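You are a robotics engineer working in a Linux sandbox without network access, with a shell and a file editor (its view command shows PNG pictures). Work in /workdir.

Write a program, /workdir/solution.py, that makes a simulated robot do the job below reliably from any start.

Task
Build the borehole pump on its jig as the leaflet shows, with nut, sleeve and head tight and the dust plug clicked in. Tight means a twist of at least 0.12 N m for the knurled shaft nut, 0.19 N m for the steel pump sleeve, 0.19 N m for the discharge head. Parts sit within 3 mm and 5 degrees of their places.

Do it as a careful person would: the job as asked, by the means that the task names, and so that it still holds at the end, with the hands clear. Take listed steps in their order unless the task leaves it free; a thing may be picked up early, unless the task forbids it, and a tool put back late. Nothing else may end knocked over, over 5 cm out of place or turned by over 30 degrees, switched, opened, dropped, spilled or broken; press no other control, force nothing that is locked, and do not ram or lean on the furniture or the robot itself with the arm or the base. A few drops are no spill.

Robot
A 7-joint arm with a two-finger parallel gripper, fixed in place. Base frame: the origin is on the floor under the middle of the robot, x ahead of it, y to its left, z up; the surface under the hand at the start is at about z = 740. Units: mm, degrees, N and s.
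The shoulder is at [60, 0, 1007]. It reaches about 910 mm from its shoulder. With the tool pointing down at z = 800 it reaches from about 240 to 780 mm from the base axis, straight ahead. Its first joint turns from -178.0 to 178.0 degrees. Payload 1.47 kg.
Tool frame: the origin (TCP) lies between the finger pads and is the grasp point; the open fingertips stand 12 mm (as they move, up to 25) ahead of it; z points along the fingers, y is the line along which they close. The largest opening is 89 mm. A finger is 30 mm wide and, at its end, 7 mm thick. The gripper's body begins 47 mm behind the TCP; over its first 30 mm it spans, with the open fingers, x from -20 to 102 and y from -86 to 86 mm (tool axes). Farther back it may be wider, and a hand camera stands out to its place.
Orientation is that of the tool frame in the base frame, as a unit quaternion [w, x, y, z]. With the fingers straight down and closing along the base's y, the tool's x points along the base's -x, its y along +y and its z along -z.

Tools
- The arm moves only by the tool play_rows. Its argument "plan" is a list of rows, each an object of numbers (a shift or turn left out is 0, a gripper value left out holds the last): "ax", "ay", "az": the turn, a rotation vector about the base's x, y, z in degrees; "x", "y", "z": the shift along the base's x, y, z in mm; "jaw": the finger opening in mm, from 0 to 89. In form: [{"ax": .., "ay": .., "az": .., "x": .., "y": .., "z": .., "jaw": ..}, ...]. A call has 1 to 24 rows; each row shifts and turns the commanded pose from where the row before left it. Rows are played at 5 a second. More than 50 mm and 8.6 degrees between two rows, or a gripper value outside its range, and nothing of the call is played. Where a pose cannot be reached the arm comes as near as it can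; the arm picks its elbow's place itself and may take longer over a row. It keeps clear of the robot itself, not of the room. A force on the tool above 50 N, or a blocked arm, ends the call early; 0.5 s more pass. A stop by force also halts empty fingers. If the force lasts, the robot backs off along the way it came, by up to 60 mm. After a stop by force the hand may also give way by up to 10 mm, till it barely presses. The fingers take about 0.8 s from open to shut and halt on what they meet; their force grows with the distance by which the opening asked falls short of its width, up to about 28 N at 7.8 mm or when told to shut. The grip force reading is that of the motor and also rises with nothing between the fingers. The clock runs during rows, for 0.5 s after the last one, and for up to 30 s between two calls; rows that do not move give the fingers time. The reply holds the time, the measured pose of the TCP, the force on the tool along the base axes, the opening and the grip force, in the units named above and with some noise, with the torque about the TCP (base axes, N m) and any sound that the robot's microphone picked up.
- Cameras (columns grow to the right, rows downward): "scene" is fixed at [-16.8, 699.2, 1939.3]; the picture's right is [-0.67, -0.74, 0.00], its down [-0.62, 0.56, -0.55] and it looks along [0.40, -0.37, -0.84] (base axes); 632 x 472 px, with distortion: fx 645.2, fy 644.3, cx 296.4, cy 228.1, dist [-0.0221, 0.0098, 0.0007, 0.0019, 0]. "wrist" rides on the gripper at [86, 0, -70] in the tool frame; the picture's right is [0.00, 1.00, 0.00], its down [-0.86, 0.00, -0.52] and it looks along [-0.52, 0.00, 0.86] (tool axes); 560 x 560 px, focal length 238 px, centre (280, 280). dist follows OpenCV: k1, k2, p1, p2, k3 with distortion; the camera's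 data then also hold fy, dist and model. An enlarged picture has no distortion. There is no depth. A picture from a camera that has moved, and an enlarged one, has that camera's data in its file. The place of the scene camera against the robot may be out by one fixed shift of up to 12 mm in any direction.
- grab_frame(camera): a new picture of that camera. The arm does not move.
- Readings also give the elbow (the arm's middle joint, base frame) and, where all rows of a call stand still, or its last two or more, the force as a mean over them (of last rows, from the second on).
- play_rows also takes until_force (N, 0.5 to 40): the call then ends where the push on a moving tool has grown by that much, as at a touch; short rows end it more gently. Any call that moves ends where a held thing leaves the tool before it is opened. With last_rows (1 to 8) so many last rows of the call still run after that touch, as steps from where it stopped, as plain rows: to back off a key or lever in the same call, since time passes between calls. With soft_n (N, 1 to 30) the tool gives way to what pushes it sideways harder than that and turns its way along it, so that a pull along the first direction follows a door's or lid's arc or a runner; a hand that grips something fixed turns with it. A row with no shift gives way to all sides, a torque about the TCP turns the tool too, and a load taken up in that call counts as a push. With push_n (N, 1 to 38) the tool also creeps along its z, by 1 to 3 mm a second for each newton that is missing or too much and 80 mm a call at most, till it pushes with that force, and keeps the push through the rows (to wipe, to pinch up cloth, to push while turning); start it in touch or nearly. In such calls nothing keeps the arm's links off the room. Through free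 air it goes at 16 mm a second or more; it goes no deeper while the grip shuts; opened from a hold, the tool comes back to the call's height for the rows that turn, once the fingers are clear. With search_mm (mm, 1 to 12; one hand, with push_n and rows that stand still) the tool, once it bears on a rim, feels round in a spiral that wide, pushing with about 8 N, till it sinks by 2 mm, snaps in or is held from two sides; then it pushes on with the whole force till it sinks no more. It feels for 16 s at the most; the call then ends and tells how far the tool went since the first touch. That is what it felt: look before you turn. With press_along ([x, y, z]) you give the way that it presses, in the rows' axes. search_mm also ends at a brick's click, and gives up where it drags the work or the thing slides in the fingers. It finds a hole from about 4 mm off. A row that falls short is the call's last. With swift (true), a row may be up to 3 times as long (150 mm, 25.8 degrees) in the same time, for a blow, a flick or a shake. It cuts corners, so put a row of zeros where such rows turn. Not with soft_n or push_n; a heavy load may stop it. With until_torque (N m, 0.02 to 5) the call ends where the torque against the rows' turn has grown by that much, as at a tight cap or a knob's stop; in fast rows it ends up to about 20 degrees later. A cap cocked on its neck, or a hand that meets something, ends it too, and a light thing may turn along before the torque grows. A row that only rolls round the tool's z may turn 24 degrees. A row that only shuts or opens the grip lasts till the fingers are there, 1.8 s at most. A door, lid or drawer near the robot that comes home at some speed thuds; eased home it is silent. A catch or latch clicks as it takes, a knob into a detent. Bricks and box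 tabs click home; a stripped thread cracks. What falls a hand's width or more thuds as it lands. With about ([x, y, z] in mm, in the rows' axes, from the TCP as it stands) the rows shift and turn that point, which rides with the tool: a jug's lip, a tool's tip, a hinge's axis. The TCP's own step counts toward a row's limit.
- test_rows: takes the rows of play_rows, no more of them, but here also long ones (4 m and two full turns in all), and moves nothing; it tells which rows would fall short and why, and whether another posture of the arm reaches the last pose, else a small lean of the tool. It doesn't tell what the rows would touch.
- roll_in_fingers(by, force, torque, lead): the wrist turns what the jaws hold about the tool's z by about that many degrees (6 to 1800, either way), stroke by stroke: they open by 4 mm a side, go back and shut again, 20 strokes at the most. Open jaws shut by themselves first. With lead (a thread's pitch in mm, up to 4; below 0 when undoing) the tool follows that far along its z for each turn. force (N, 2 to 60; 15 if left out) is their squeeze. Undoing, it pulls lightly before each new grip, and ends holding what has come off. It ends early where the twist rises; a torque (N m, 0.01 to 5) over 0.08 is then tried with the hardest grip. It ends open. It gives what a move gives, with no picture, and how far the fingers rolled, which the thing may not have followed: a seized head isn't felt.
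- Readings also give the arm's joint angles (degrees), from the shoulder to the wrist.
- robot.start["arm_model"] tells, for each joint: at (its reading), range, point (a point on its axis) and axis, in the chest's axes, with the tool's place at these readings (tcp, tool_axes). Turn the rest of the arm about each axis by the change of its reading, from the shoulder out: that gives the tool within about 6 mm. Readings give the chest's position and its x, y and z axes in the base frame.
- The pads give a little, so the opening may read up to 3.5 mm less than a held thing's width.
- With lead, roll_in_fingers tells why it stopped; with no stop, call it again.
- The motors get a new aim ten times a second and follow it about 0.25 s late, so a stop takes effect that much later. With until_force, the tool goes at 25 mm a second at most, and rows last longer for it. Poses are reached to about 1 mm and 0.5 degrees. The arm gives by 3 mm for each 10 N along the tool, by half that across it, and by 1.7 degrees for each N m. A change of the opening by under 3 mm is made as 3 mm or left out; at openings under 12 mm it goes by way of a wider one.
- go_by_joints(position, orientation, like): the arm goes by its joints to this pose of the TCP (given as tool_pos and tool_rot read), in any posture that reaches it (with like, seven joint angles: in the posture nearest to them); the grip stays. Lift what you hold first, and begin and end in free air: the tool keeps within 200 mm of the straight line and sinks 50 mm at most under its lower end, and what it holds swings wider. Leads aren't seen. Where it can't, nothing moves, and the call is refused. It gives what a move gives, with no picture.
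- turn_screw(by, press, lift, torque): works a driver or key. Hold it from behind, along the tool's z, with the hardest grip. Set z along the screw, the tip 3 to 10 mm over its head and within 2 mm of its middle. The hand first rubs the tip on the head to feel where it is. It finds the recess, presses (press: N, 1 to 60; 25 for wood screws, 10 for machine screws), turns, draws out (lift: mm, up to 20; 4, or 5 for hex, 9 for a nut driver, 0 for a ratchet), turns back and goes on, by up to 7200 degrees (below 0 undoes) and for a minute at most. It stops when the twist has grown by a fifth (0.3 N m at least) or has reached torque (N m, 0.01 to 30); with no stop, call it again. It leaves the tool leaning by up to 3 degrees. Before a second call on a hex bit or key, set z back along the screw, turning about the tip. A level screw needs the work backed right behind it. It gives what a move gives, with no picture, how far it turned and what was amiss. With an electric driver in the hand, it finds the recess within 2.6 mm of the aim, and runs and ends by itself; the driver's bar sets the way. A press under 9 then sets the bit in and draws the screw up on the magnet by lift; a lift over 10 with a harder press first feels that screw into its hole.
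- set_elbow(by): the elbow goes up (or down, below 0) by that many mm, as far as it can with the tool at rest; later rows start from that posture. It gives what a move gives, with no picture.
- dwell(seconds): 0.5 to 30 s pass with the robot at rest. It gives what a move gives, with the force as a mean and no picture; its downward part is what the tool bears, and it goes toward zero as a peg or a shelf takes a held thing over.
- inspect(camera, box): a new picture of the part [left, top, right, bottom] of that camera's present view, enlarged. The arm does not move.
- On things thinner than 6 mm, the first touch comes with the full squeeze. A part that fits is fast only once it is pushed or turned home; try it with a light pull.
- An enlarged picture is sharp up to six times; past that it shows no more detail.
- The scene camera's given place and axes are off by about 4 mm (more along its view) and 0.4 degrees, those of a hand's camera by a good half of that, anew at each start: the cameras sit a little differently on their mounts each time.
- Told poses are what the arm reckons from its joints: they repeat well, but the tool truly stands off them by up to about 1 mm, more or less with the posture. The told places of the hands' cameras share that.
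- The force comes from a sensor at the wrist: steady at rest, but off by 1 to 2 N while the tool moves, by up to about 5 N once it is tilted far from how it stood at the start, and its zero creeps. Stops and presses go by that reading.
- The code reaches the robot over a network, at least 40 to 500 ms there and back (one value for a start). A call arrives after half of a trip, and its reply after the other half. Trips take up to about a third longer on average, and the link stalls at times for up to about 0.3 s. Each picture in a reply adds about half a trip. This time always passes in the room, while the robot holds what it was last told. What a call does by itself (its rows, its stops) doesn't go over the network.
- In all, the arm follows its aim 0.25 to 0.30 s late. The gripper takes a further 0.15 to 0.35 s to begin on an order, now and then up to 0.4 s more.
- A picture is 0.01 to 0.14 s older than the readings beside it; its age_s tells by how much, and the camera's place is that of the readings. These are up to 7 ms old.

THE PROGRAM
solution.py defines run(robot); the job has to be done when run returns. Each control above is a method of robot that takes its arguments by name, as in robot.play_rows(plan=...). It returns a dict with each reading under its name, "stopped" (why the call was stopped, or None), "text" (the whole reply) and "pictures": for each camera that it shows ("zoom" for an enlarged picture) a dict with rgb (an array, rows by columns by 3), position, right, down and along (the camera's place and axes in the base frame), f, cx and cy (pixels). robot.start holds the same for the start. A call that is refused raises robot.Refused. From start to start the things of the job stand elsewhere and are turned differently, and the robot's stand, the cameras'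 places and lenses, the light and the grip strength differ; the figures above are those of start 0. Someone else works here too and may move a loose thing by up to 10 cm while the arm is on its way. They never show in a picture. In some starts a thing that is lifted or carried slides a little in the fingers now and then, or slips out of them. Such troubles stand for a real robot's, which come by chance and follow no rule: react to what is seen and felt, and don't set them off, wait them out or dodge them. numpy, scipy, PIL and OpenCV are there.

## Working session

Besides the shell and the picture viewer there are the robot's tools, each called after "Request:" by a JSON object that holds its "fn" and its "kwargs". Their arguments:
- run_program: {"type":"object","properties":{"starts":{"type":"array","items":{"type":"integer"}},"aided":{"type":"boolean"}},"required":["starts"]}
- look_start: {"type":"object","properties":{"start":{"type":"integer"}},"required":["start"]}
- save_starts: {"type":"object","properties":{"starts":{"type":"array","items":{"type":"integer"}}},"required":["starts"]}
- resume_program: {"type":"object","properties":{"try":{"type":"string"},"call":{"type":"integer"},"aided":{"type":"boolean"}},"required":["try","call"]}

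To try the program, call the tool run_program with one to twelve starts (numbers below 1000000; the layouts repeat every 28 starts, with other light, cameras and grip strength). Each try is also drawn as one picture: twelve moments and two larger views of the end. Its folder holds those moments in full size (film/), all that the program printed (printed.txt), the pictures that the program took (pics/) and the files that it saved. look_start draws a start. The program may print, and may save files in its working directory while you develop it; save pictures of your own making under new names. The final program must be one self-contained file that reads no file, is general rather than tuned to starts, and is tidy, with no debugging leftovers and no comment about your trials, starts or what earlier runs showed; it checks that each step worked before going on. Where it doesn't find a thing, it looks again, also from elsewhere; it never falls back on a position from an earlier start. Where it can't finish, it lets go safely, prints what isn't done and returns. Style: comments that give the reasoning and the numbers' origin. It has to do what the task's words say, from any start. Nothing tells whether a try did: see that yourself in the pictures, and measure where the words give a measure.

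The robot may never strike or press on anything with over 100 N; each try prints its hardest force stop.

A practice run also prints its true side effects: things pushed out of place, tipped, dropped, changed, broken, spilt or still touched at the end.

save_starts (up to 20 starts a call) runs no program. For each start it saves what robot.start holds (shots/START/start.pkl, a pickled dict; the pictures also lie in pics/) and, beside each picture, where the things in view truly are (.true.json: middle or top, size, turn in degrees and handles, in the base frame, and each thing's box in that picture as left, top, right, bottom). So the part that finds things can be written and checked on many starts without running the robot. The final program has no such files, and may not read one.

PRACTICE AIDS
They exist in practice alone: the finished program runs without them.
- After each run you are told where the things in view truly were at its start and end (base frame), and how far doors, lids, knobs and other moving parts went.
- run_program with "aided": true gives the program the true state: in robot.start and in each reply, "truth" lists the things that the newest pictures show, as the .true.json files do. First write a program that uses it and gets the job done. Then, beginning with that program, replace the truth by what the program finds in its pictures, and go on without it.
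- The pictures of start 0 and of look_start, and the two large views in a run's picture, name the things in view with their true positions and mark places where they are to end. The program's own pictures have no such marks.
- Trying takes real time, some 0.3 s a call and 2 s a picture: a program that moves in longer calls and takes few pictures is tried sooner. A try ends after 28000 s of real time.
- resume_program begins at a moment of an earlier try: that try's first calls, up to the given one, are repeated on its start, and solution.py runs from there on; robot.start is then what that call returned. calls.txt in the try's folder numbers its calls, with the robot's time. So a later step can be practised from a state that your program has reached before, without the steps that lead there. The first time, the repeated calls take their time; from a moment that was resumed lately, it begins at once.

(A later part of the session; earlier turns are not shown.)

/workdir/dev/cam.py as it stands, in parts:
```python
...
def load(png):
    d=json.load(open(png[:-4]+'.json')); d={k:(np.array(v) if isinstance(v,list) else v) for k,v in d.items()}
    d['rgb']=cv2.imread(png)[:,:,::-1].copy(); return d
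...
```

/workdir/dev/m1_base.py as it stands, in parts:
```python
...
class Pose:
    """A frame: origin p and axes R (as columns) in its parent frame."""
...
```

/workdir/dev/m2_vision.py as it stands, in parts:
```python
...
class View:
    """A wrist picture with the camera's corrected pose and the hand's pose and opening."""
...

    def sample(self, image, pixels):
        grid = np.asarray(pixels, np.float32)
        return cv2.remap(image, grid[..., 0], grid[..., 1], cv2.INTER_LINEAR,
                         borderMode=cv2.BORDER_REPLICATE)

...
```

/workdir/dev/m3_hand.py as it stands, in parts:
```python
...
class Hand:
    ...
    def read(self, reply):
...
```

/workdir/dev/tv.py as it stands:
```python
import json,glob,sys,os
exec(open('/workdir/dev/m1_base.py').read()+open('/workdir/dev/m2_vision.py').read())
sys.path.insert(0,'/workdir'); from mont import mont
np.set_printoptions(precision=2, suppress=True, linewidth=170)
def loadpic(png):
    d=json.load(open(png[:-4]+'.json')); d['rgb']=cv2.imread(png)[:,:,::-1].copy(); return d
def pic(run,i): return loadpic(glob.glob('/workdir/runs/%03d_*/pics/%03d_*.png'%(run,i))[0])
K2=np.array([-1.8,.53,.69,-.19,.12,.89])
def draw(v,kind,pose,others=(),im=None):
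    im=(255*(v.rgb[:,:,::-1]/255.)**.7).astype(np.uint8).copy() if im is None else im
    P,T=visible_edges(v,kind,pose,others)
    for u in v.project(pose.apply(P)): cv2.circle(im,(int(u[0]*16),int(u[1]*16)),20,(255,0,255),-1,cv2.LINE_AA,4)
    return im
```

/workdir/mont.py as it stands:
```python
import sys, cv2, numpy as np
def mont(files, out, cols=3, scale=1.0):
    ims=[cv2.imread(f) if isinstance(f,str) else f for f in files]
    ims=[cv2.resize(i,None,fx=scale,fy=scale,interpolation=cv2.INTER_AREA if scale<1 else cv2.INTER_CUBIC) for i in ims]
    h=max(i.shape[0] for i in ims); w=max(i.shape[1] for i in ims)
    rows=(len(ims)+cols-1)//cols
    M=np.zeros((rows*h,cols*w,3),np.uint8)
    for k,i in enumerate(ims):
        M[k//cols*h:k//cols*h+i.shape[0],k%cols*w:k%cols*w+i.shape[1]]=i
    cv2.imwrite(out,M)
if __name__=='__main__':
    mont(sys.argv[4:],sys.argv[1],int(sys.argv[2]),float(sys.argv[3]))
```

View /tmp/a.png

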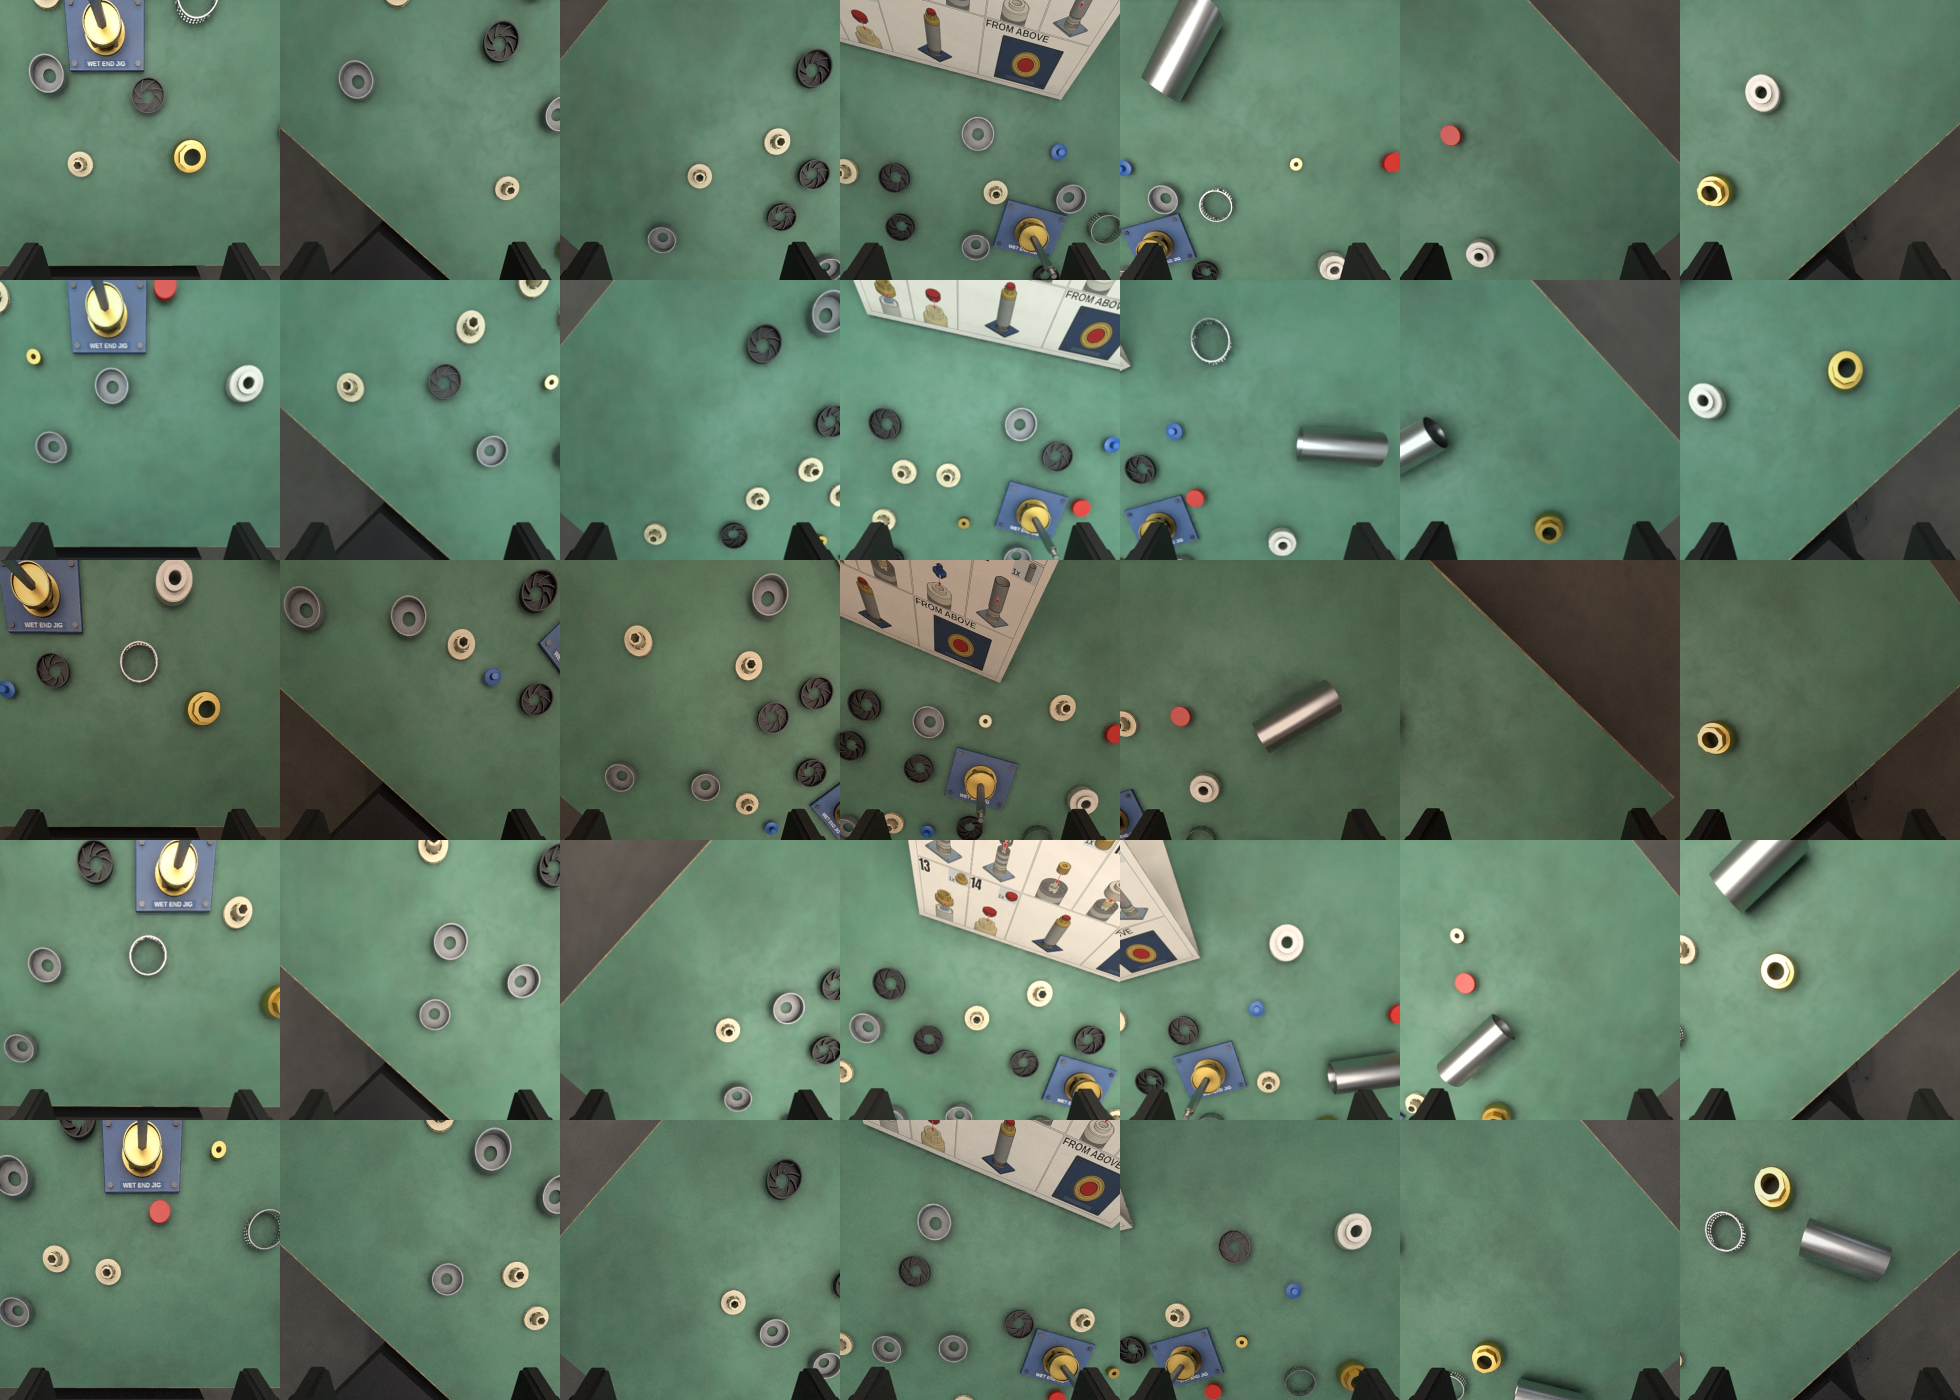

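Request:
{"fn": "run_program", "kwargs": {"starts": [34,35,36,37,38,39,40,41], "aided": true}}

```text
start 34: the program ran to its end; ended at 20 s after 14 calls; force stops 0; side effects: none; picture: runs/012_start34/film.png
truly, at the start (base frame, mm): suction screen middle [695.0, -489.0, 749.0], turned 139.0 degrees; stage bowl middle [618.0, 192.0, 749.0], turned 86.0 degrees; stage impeller middle [358.0, -72.0, 752.0], turned -170.0 degrees; stage diffuser middle [390.0, 68.0, 747.0], turned 49.0 degrees; stage bowl middle [516.0, 269.0, 749.0], turned 153.0 degrees; stage impeller middle [360.0, 270.0, 752.0], turned 161.0 degrees; stage diffuser middle [492.0, 80.0, 747.0], turned -124.0 degrees; stage bowl middle [528.0, 366.0, 749.0], turned -25.0 degrees; stage impeller middle [679.0, -46.0, 752.0], turned 148.0 degrees; stage diffuser middle [737.0, 229.0, 747.0], turned -33.0 degrees; stage bowl middle [519.0, 454.0, 749.0], turned -76.0 degrees; stage impeller middle [600.0, 278.0, 752.0], turned -76.0 degrees; stage diffuser middle [689.0, 324.0, 747.0], turned 157.0 degrees; valve seat middle [446.0, -330.0, 755.0], turned 114.0 degrees; valve poppet middle [421.0, -107.0, 752.0], turned -19.0 degrees; knurled shaft nut middle [686.0, -179.0, 746.0], turned -90.0 degrees
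truly, at the end (base frame, mm): suction screen middle [695.0, -489.0, 749.0], turned 139.0 degrees; stage bowl middle [618.0, 192.0, 749.0], turned 86.0 degrees; stage impeller middle [358.0, -72.0, 752.0], turned -170.0 degrees; stage diffuser middle [390.0, 68.0, 747.0], turned 49.0 degrees; stage bowl middle [516.0, 269.0, 749.0], turned 153.0 degrees; stage impeller middle [360.0, 270.0, 752.0], turned 161.0 degrees; stage diffuser middle [492.0, 80.0, 747.0], turned -124.0 degrees; stage bowl middle [528.0, 366.0, 749.0], turned -25.0 degrees; stage impeller middle [679.0, -46.0, 752.0], turned 148.0 degrees; stage diffuser middle [737.0, 229.0, 747.0], turned -33.0 degrees; stage bowl middle [519.0, 454.0, 749.0], turned -76.0 degrees; stage impeller middle [600.0, 278.0, 752.0], turned -76.0 degrees; stage diffuser middle [689.0, 324.0, 747.0], turned 157.0 degrees; valve seat middle [446.0, -330.0, 755.0], turned 114.0 degrees; valve poppet middle [421.0, -107.0, 752.0], turned -19.0 degrees; knurled shaft nut middle [686.0, -179.0, 746.0], turned -90.0 degrees

start 35: the program ran to its end; ended at 21 s after 14 calls; force stops 0; side effects: none; picture: runs/012_start35/film.png
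truly, at the start (base frame, mm): suction screen middle [385.0, -76.0, 749.0], turned 38.0 degrees; stage bowl middle [432.0, 191.0, 749.0], turned -16.0 degrees; stage impeller middle [610.0, 364.0, 752.0], turned -118.0 degrees; stage diffuser middle [530.0, 504.0, 747.0], turned 58.0 degrees; stage bowl middle [619.0, 552.0, 749.0], turned 119.0 degrees; stage impeller middle [596.0, 132.0, 752.0], turned 168.0 degrees; stage diffuser middle [699.0, 258.0, 747.0], turned 36.0 degrees; stage bowl middle [429.0, 56.0, 749.0], turned 110.0 degrees; stage impeller middle [396.0, 379.0, 752.0], turned -134.0 degrees; stage diffuser middle [518.0, 376.0, 747.0], turned 68.0 degrees; stage bowl middle [681.0, 150.0, 749.0], turned -8.0 degrees; stage impeller middle [682.0, 438.0, 752.0], turned 179.0 degrees; stage diffuser middle [277.0, 196.0, 747.0], turned -39.0 degrees; valve seat middle [391.0, -236.0, 755.0], turned -175.0 degrees; valve poppet middle [633.0, -226.0, 752.0], turned -56.0 degrees; knurled shaft nut middle [682.0, 36.0, 746.0], turned -98.0 degrees
truly, at the end (base frame, mm): suction screen middle [385.0, -76.0, 749.0], turned 38.0 degrees; stage bowl middle [432.0, 191.0, 749.0], turned -16.0 degrees; stage impeller middle [596.0, 132.0, 752.0], turned 168.0 degrees; stage diffuser middle [699.0, 258.0, 747.0], turned 36.0 degrees; stage bowl middle [429.0, 56.0, 749.0], turned 110.0 degrees; stage impeller middle [396.0, 379.0, 752.0], turned -134.0 degrees; stage diffuser middle [518.0, 376.0, 747.0], turned 68.0 degrees; stage bowl middle [681.0, 150.0, 749.0], turned -8.0 degrees; stage diffuser middle [277.0, 196.0, 747.0], turned -39.0 degrees; valve seat middle [391.0, -236.0, 755.0], turned -175.0 degrees; valve poppet middle [633.0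, -226.0, 752.0], turned -56.0 degrees; knurled shaft nut middle [682.0, 36.0, 746.0], turned -98.0 degrees; steel pump sleeve middle [779.0, -50.0, 770.0], turned 95.0 degrees; discharge head middle [570.0, -138.0, 759.0], turned 12.0 degrees; red dust plug middle [529.0, 83.0, 749.0], turned -103.0 degrees

start 36: the program ran to its end; ended at 18 s after 14 calls; force stops 0; side effects: none; picture: runs/012_start36/film.png
truly, at the start (base frame, mm): suction screen middle [559.0, -54.0, 749.0], turned -73.0 degrees; stage bowl middle [327.0, 48.0, 749.0], turned -29.0 degrees; stage impeller middle [491.0, 454.0, 752.0], turned -105.0 degrees; stage diffuser middle [660.0, -82.0, 747.0], turned -114.0 degrees; stage bowl middle [665.0, 149.0, 749.0], turned 27.0 degrees; stage impeller middle [669.0, 2.0, 752.0], turned -28.0 degrees; stage diffuser middle [440.0, 272.0, 747.0], turned 175.0 degrees; stage bowl middle [635.0, 330.0, 749.0], turned -156.0 degrees; stage impeller middle [520.0, 72.0, 752.0], turned -20.0 degrees; stage diffuser middle [567.0, 490.0, 747.0], turned -10.0 degrees; stage bowl middle [361.0, 180.0, 749.0], turned -165.0 degrees; stage impeller middle [643.0, 250.0, 752.0], turned 13.0 degrees; stage diffuser middle [677.0, 430.0, 747.0], turned 40.0 degrees; valve seat middle [711.0, -294.0, 755.0], turned 16.0 degrees; valve poppet middle [383.0, -263.0, 752.0], turned 160.0 degrees; knurled shaft nut middle [507.0, 182.0, 746.0], turned -78.0 degrees
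truly, at the end (base frame, mm): suction screen middle [559.0, -54.0, 749.0], turned -73.0 degrees; stage bowl middle [327.0, 48.0, 749.0], turned -29.0 degrees; stage impeller middle [491.0, 454.0, 752.0], turned -105.0 degrees; stage diffuser middle [660.0, -82.0, 747.0], turned -114.0 degrees; stage bowl middle [665.0, 149.0, 749.0], turned 27.0 degrees; stage impeller middle [669.0, 2.0, 752.0], turned -28.0 degrees; stage diffuser middle [440.0, 272.0, 747.0], turned 175.0 degrees; stage bowl middle [635.0, 330.0, 749.0], turned -156.0 degrees; stage impeller middle [520.0, 72.0, 752.0], turned -20.0 degrees; stage diffuser middle [567.0, 490.0, 747.0], turned -10.0 degrees; stage bowl middle [361.0, 180.0, 749.0], turned -165.0 degrees; stage impeller middle [643.0, 250.0, 752.0], turned 13.0 degrees; stage diffuser middle [677.0, 430.0, 747.0], turned 40.0 degrees; valve seat middle [711.0, -294.0, 755.0], turned 16.0 degrees; valve poppet middle [383.0, -263.0, 752.0], turned 160.0 degrees; knurled shaft nut middle [507.0, 182.0, 746.0], turned -78.0 degrees

start 37: the program ran to its end; ended at 21 s after 14 calls; force stops 0; side effects: none; picture: runs/012_start37/film.png
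truly, at the start (base frame, mm): suction screen middle [331.0, -396.0, 749.0], turned 153.0 degrees; stage bowl middle [369.0, 53.0, 749.0], turned 149.0 degrees; stage impeller middle [522.0, -129.0, 752.0], turned -81.0 degrees; stage diffuser middle [679.0, 29.0, 747.0], turned -85.0 degrees; stage bowl middle [503.0, -273.0, 749.0], turned 89.0 degrees; stage impeller middle [715.0, 378.0, 752.0], turned -68.0 degrees; stage diffuser middle [611.0, 157.0, 747.0], turned -100.0 degrees; stage bowl middle [555.0, 259.0, 749.0], turned -82.0 degrees; stage impeller middle [477.0, -8.0, 752.0], turned 173.0 degrees; stage diffuser middle [468.0, 209.0, 747.0], turned 64.0 degrees; stage bowl middle [434.0, 322.0, 749.0], turned -66.0 degrees; stage impeller middle [591.0, -38.0, 752.0], turned 67.0 degrees; stage diffuser middle [724.0, 215.0, 747.0], turned -5.0 degrees; valve seat middle [529.0, -571.0, 755.0], turned -169.0 degrees; valve poppet middle [463.0, -359.0, 752.0], turned -13.0 degrees; knurled shaft nut middle [660.0, -39.0, 746.0], turned 6.0 degrees
truly, at the end (base frame, mm): suction screen middle [331.0, -396.0, 749.0], turned 153.0 degrees; stage bowl middle [369.0, 53.0, 749.0], turned 149.0 degrees; stage impeller middle [522.0, -129.0, 752.0], turned -81.0 degrees; stage diffuser middle [679.0, 29.0, 747.0], turned -85.0 degrees; stage bowl middle [503.0, -273.0, 749.0], turned 89.0 degrees; stage impeller middle [715.0, 378.0, 752.0], turned -68.0 degrees; stage diffuser middle [611.0, 157.0, 747.0], turned -100.0 degrees; stage bowl middle [555.0, 259.0, 749.0], turned -82.0 degrees; stage impeller middle [477.0, -8.0, 752.0], turned 173.0 degrees; stage diffuser middle [468.0, 209.0, 747.0], turned 64.0 degrees; stage bowl middle [434.0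, 322.0, 749.0], turned -66.0 degrees; stage impeller middle [591.0, -38.0, 752.0], turned 67.0 degrees; stage diffuser middle [724.0, 215.0, 747.0], turned -5.0 degrees; valve seat middle [529.0, -571.0, 755.0], turned -169.0 degrees; valve poppet middle [463.0, -359.0, 752.0], turned -13.0 degrees; knurled shaft nut middle [660.0, -39.0, 746.0], turned 6.0 degrees

start 38: the program ran to its end; ended at 17 s after 14 calls; force stops 0; side effects: none; picture: runs/012_start38/film.png
truly, at the start (base frame, mm): suction screen middle [654.0, -239.0, 749.0], turned -66.0 degrees; stage bowl middle [348.0, 112.0, 749.0], turned -23.0 degrees; stage impeller middle [585.0, -60.0, 752.0], turned 52.0 degrees; stage diffuser middle [850.0, -283.0, 747.0], turned 63.0 degrees; stage bowl middle [536.0, 71.0, 749.0], turned -71.0 degrees; stage impeller middle [661.0, 354.0, 752.0], turned 110.0 degrees; stage diffuser middle [700.0, 94.0, 747.0], turned 176.0 degrees; stage bowl middle [444.0, 185.0, 749.0], turned -2.0 degrees; stage impeller middle [644.0, 192.0, 752.0], turned -64.0 degrees; stage diffuser middle [369.0, 274.0, 747.0], turned -83.0 degrees; stage bowl middle [515.0, 273.0, 749.0], turned 27.0 degrees; stage impeller middle [748.0, 187.0, 752.0], turned -170.0 degrees; stage diffuser middle [776.0, 283.0, 747.0], turned -89.0 degrees; valve seat middle [583.0, -589.0, 755.0], turned -81.0 degrees; valve poppet middle [467.0, -181.0, 752.0], turned 79.0 degrees; knurled shaft nut middle [439.0, -350.0, 746.0], turned -8.0 degrees
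truly, at the end (base frame, mm): suction screen middle [654.0, -239.0, 749.0], turned -66.0 degrees; stage bowl middle [348.0, 112.0, 749.0], turned -23.0 degrees; stage impeller middle [585.0, -60.0, 752.0], turned 52.0 degrees; stage diffuser middle [850.0, -283.0, 747.0], turned 63.0 degrees; stage bowl middle [536.0, 71.0, 749.0], turned -71.0 degrees; stage impeller middle [661.0, 354.0, 752.0], turned 110.0 degrees; stage diffuser middle [700.0, 94.0, 747.0], turned 176.0 degrees; stage bowl middle [444.0, 185.0, 749.0], turned -2.0 degrees; stage impeller middle [644.0, 192.0, 752.0], turned -64.0 degrees; stage diffuser middle [369.0, 274.0, 747.0], turned -83.0 degrees; stage bowl middle [515.0, 273.0, 749.0], turned 27.0 degrees; stage impeller middle [748.0, 187.0, 752.0], turned -170.0 degrees; stage diffuser middle [776.0, 283.0, 747.0], turned -89.0 degrees; valve seat middle [583.0, -589.0, 755.0], turned -81.0 degrees; valve poppet middle [467.0, -181.0, 752.0], turned 79.0 degrees; knurled shaft nut middle [439.0, -350.0, 746.0], turned -8.0 degrees

start 39: the program ran to its end; ended at 22 s after 14 calls; force stops 0; side effects: none; picture: runs/012_start39/film.png
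truly, at the start (base frame, mm): suction screen middle [515.0, -125.0, 749.0], turned 79.0 degrees; stage bowl middle [587.0, 387.0, 749.0], turned 21.0 degrees; stage impeller middle [425.0, -17.0, 752.0], turned -14.0 degrees; stage diffuser middle [477.0, 120.0, 747.0], turned -77.0 degrees; stage bowl middle [364.0, 386.0, 749.0], turned -7.0 degrees; stage impeller middle [595.0, 224.0, 752.0], turned 12.0 degrees; stage diffuser middle [748.0, -6.0, 747.0], turned 34.0 degrees; stage bowl middle [729.0, 207.0, 749.0], turned -132.0 degrees; stage impeller middle [525.0, 561.0, 752.0], turned -15.0 degrees; stage diffuser middle [715.0, 289.0, 747.0], turned -88.0 degrees; stage bowl middle [638.0, 503.0, 749.0], turned -139.0 degrees; stage impeller middle [523.0, 232.0, 752.0], turned -1.0 degrees; stage diffuser middle [610.0, 138.0, 747.0], turned 117.0 degrees; valve seat middle [637.0, -385.0, 755.0], turned -179.0 degrees; valve poppet middle [730.0, 106.0, 752.0], turned 90.0 degrees; knurled shaft nut middle [559.0, -392.0, 746.0], turned 157.0 degrees
truly, at the end (base frame, mm): suction screen middle [515.0, -125.0, 749.0], turned 79.0 degrees; stage impeller middle [425.0, -17.0, 752.0], turned -14.0 degrees; stage diffuser middle [477.0, 120.0, 747.0], turned -77.0 degrees; stage bowl middle [364.0, 386.0, 749.0], turned -7.0 degrees; stage impeller middle [595.0, 224.0, 752.0], turned 12.0 degrees; stage diffuser middle [748.0, -6.0, 747.0], turned 34.0 degrees; stage bowl middle [729.0, 207.0, 749.0], turned -132.0 degrees; stage impeller middle [525.0, 561.0, 752.0], turned -15.0 degrees; stage diffuser middle [715.0, 289.0, 747.0], turned -88.0 degrees; stage impeller middle [523.0, 232.0, 752.0], turned -1.0 degrees; stage diffuser middle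 [610.0, 138.0, 747.0], turned 117.0 degrees; valve seat middle [637.0, -385.0, 755.0], turned -179.0 degrees; valve poppet middle [730.0, 106.0, 752.0], turned 90.0 degrees; knurled shaft nut middle [559.0, -392.0, 746.0], turned 157.0 degrees; steel pump sleeve middle [725.0, -170.0, 770.0], turned -151.0 degrees; discharge head middle [359.0, -286.0, 759.0], turned -18.0 degrees

start 40: the program ran to its end; ended at 16 s after 14 calls; force stops 0; side effects: none; picture: runs/012_start40/film.png
truly, at the start (base frame, mm): suction screen middle [615.0, -461.0, 749.0], turned -47.0 degrees; stage bowl middle [556.0, 73.0, 749.0], turned 93.0 degrees; stage impeller middle [758.0, -102.0, 752.0], turned -152.0 degrees; stage diffuser middle [515.0, -55.0, 747.0], turned -67.0 degrees; stage bowl middle [595.0, 213.0, 749.0], turned -149.0 degrees; stage impeller middle [711.0, 93.0, 752.0], turned 49.0 degrees; stage diffuser middle [299.0, 117.0, 747.0], turned 66.0 degrees; stage bowl middle [560.0, 302.0, 749.0], turned -180.0 degrees; stage impeller middle [632.0, 122.0, 752.0], turned -136.0 degrees; stage diffuser middle [686.0, 301.0, 747.0], turned -161.0 degrees; stage bowl middle [382.0, 4.0, 749.0], turned 83.0 degrees; stage impeller middle [539.0, 425.0, 752.0], turned 121.0 degrees; stage diffuser middle [724.0, 402.0, 747.0], turned 52.0 degrees; valve seat middle [526.0, -319.0, 755.0], turned 159.0 degrees; valve poppet middle [349.0, -160.0, 752.0], turned -108.0 degrees; knurled shaft nut middle [387.0, -363.0, 746.0], turned -4.0 degrees
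truly, at the end (base frame, mm): suction screen middle [615.0, -461.0, 749.0], turned -47.0 degrees; stage bowl middle [556.0, 73.0, 749.0], turned 93.0 degrees; stage impeller middle [758.0, -102.0, 752.0], turned -152.0 degrees; stage diffuser middle [515.0, -55.0, 747.0], turned -67.0 degrees; stage bowl middle [595.0, 213.0, 749.0], turned -149.0 degrees; stage impeller middle [711.0, 93.0, 752.0], turned 49.0 degrees; stage diffuser middle [299.0, 117.0, 747.0], turned 66.0 degrees; stage impeller middle [632.0, 122.0, 752.0], turned -136.0 degrees; stage diffuser middle [686.0, 301.0, 747.0], turned -161.0 degrees; stage bowl middle [382.0, 4.0, 749.0], turned 83.0 degrees; stage diffuser middle [724.0, 402.0, 747.0], turned 52.0 degrees; valve seat middle [526.0, -319.0, 755.0], turned 159.0 degrees; valve poppet middle [349.0, -160.0, 752.0], turned -108.0 degrees; knurled shaft nut middle [387.0, -363.0, 746.0], turned -4.0 degrees; steel pump sleeve middle [696.0, -256.0, 770.0], turned -67.0 degrees; discharge head middle [511.0, -449.0, 759.0], turned 108.0 degrees

start 41: the program ran to its end; ended at 23 s after 14 calls; force stops 0; side effects: none; picture: runs/012_start41/film.png
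truly, at the start (base frame, mm): suction screen middle [602.0, -259.0, 749.0], turned 24.0 degrees; stage bowl middle [437.0, 29.0, 749.0], turned 50.0 degrees; stage impeller middle [441.0, 122.0, 752.0], turned 84.0 degrees; stage diffuser middle [571.0, 296.0, 747.0], turned -109.0 degrees; stage bowl middle [262.0, 186.0, 749.0], turned -141.0 degrees; stage impeller middle [527.0, -171.0, 752.0], turned -150.0 degrees; stage diffuser middle [705.0, -80.0, 747.0], turned 165.0 degrees; stage bowl middle [464.0, 361.0, 749.0], turned -47.0 degrees; stage impeller middle [552.0, 39.0, 752.0], turned -27.0 degrees; stage diffuser middle [685.0, 293.0, 747.0], turned 60.0 degrees; stage bowl middle [649.0, 129.0, 749.0], turned -125.0 degrees; stage impeller middle [501.0, 461.0, 752.0], turned -165.0 degrees; stage diffuser middle [736.0, 385.0, 747.0], turned 26.0 degrees; valve seat middle [351.0, -372.0, 755.0], turned -66.0 degrees; valve poppet middle [737.0, -173.0, 752.0], turned 51.0 degrees; knurled shaft nut middle [682.0, -176.0, 746.0], turned 100.0 degrees
truly, at the end (base frame, mm): suction screen middle [602.0, -259.0, 749.0], turned 24.0 degrees; stage bowl middle [437.0, 29.0, 749.0], turned 50.0 degrees; stage impeller middle [441.0, 122.0, 752.0], turned 84.0 degrees; stage diffuser middle [571.0, 296.0, 747.0], turned -109.0 degrees; stage bowl middle [262.0, 186.0, 749.0], turned -141.0 degrees; stage impeller middle [527.0, -171.0, 752.0], turned -150.0 degrees; stage diffuser middle [705.0, -80.0, 747.0], turned 165.0 degrees; stage bowl middle [464.0, 361.0, 749.0], turned -47.0 degrees; stage impeller middle [552.0, 39.0, 752.0], turned -27.0 degrees; stage diffuser middle [685.0, 293.0, 747.0], turned 60.0 degrees; stage bowl middle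 [649.0, 129.0, 749.0], turned -125.0 degrees; stage impeller middle [501.0, 461.0, 752.0], turned -165.0 degrees; stage diffuser middle [736.0, 385.0, 747.0], turned 26.0 degrees; valve seat middle [351.0, -372.0, 755.0], turned -66.0 degrees; valve poppet middle [737.0, -173.0, 752.0], turned 51.0 degrees; knurled shaft nut middle [682.0, -176.0, 746.0], turned 100.0 degrees
```

```bash
cd /workdir; python3 mont.py /tmp/a.png 7 0.42 runs/012_start*/pics/*_zoom.png
```

```text
(no output)
```

View /tmp/a.png

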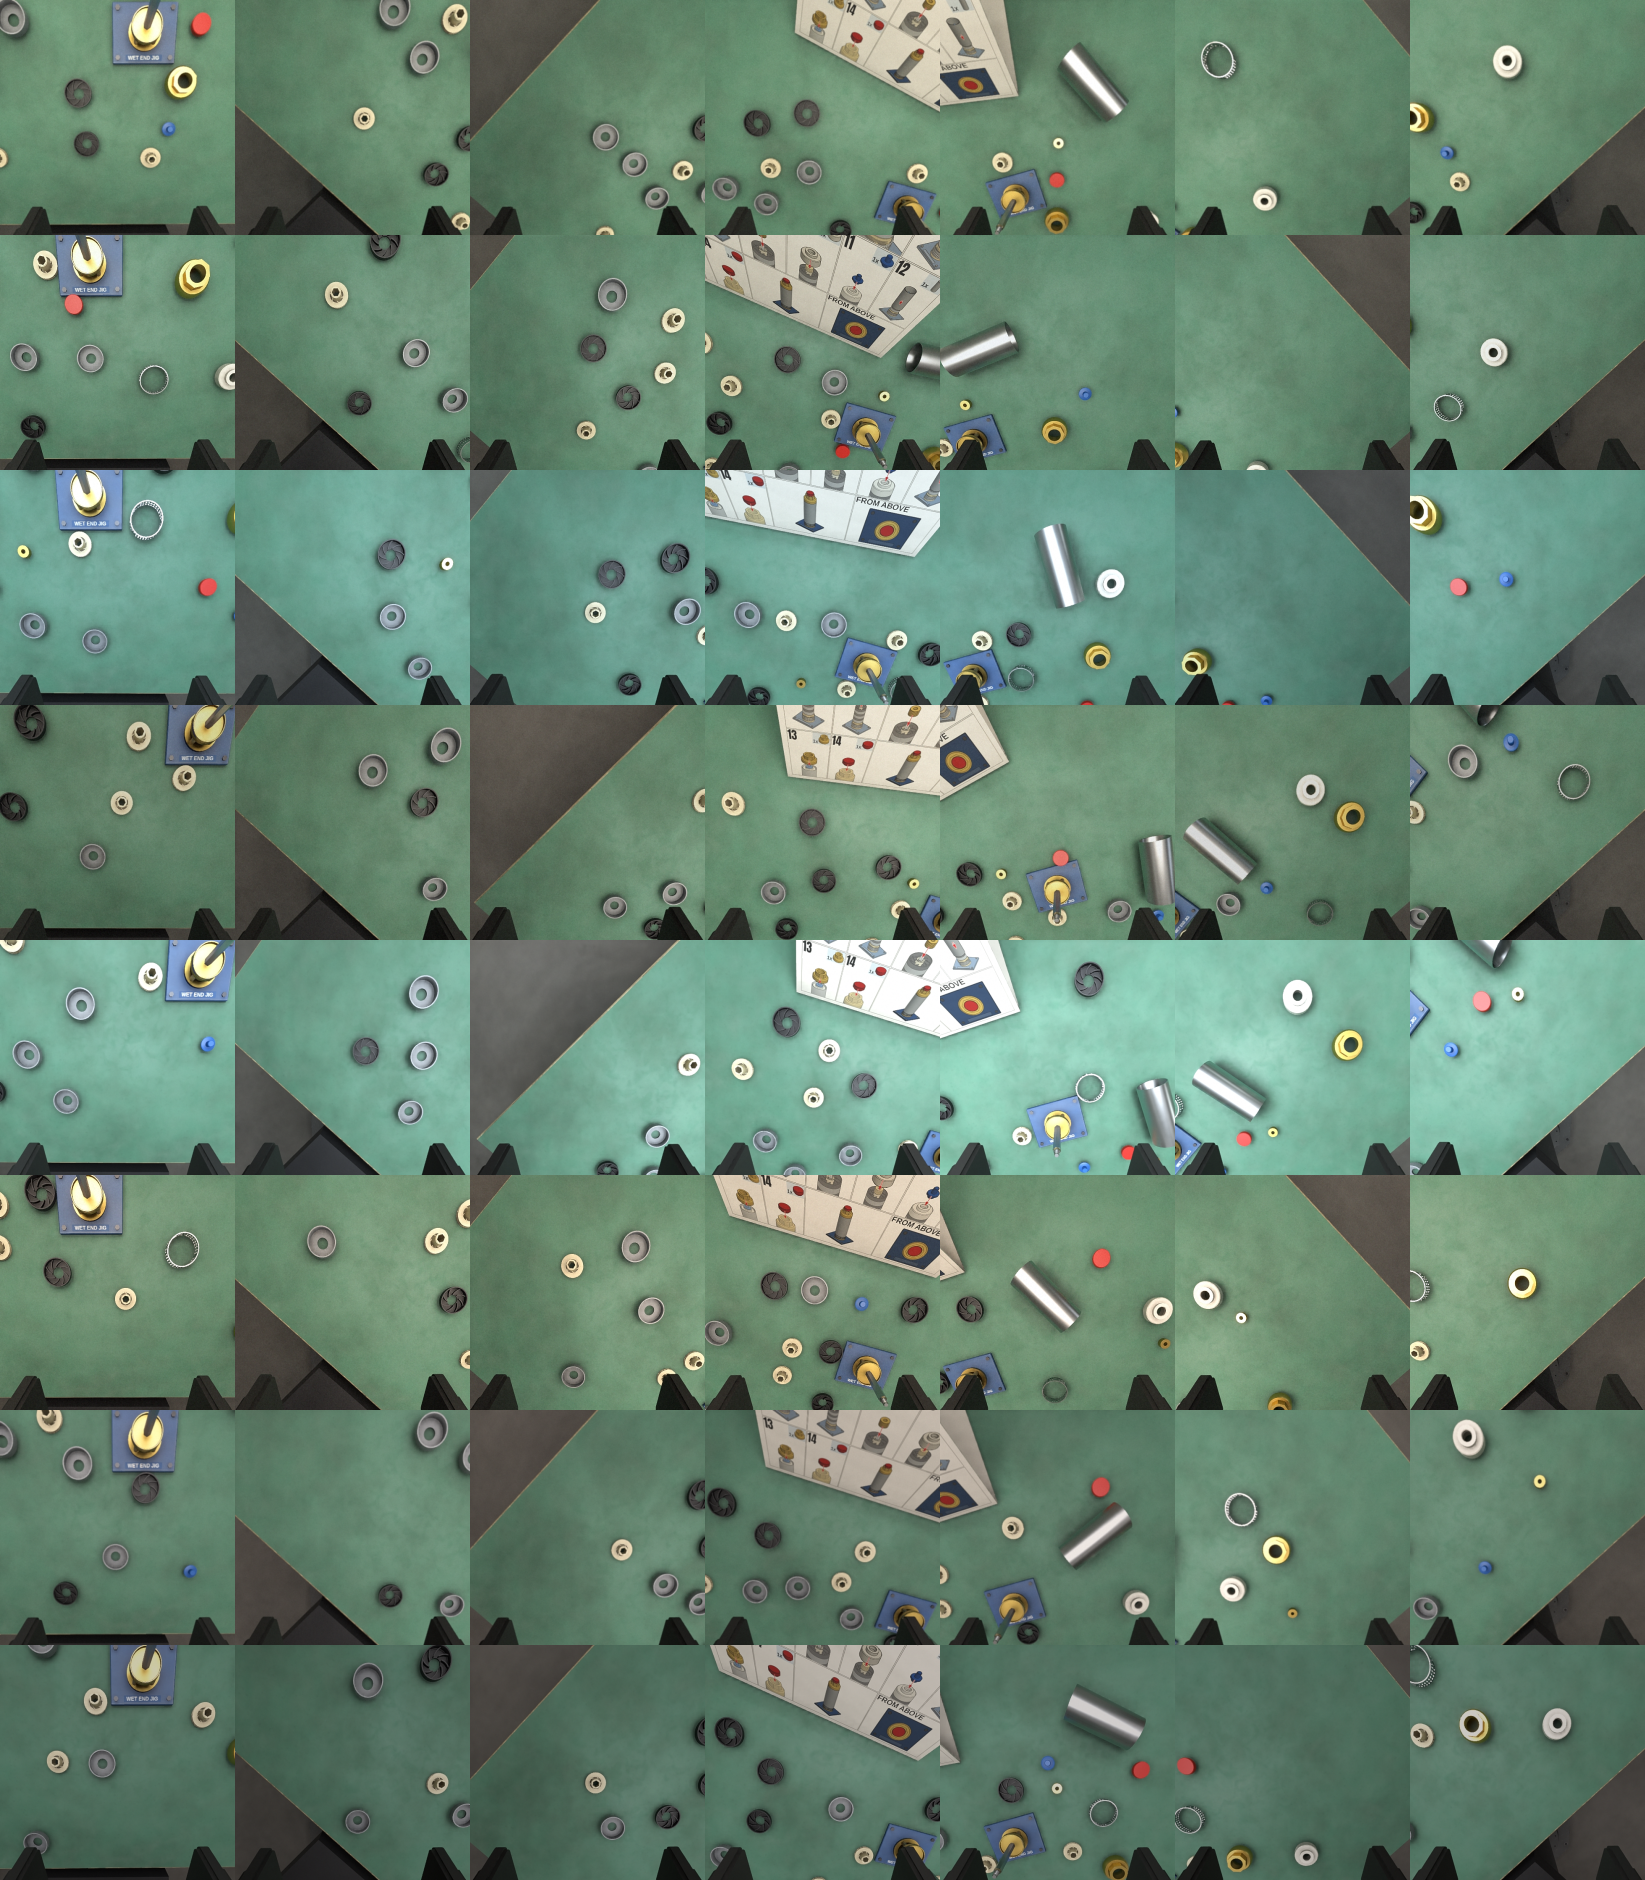

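```bash
cd /workdir/dev; python3 - <<'E'
s=open('m2_vision.py').read()
s=s.replace('''    def sample(self, image, pixels):''','''    def on_plane(self, pixels, height):
        """Where the rays of these pixels meet a level plane."""
        rays = np.c_[(np.reshape(pixels, (-1, 2)) - self.centre) / self.f,
                     np.ones(np.size(pixels) // 2)] @ self.camera.R.T
        return self.camera.p + rays * (height - self.camera.p[2]) / np.minimum(rays[:, 2:], -0.05)

    def sample(self, image, pixels):''')
open('m2_vision.py','w').write(s)
E
cat > m4_find.py <<'E'
# --------------------------------------------------------------------------------------
# Finding things on the green table
# --------------------------------------------------------------------------------------

def table_tint(view):
    """The picture as log ratios to the table's colour, which cancels light and colour cast."""
    logs = np.log(cv2.GaussianBlur(view.rgb.astype(np.float32), (0, 0), 0.8) + 6)
    green = logs[..., 1] - (logs[..., 0] + logs[..., 2]) / 2
    return logs - np.median(logs[green >= 0.6 * np.percentile(green, 90)], axis=0)


def foreign_pixels(view, tint):
    """Pixels that are not bare table: off its hue, or on an edge, since steel mirrors green."""
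    hue = np.hypot(tint[..., 0] - tint[..., 1], tint[..., 2] - tint[..., 1])
    edges = cv2.morphologyEx(tint[..., 1], cv2.MORPH_GRADIENT, np.ones((3, 3), np.uint8))
    return (hue > 0.2) | (edges > 0.22)
E
cat > td.py <<'E'
from tv import *
import pickle
exec(open('/workdir/dev/m4_find.py').read())
RUNS=sorted(glob.glob('/workdir/runs/01[12]_start*'))
def views(run): return [View(loadpic(f),Pose(np.zeros(3)),89) for f in sorted(glob.glob(run+'/pics/*_zoom.png'))]
NAMES={'suction screen':'screen','stage bowl':'bowl','stage impeller':'impeller','stage diffuser':'diffuser','valve seat':'seat','valve poppet':'poppet','knurled shaft nut':'nut','steel pump sleeve':'sleeve','discharge head':'head','red dust plug':'plug'}
def truth(run):
    T={}
    for t in pickle.load(open(run+'/truth.pkl','rb')): T[(t['name'],)+tuple(t['centre'])]=t
    return list(T.values())
E
cat > t4.py <<'E'
from td import *
ims=[]
for run in RUNS[::3]:
    for v in views(run)[0:7:2]+views(run)[3:4]:
        t=table_tint(v); m=foreign_pixels(v,t); im=v.rgb[:,:,::-1].copy(); im[m]=im[m]*.4+np.array([150,0,150]); ims.append(im)
mont(ims,'/tmp/a.png',5,.62)
for run in RUNS:
    T=truth(run); print(run[-8:],len(T),[ (t['name'],t['centre'],t['size']) for t in T if t['name'] not in NAMES or 'sleeve' in t['name']])
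E
python3 t4.py
```

```text
1_start2 16 []
_start28 16 []
_start29 16 []
_start31 16 []
_start32 16 []
_start33 16 []
_start34 16 []
_start35 16 []
_start36 16 []
_start37 16 []
_start38 16 []
_start39 16 []
_start40 16 []
_start41 16 []
```

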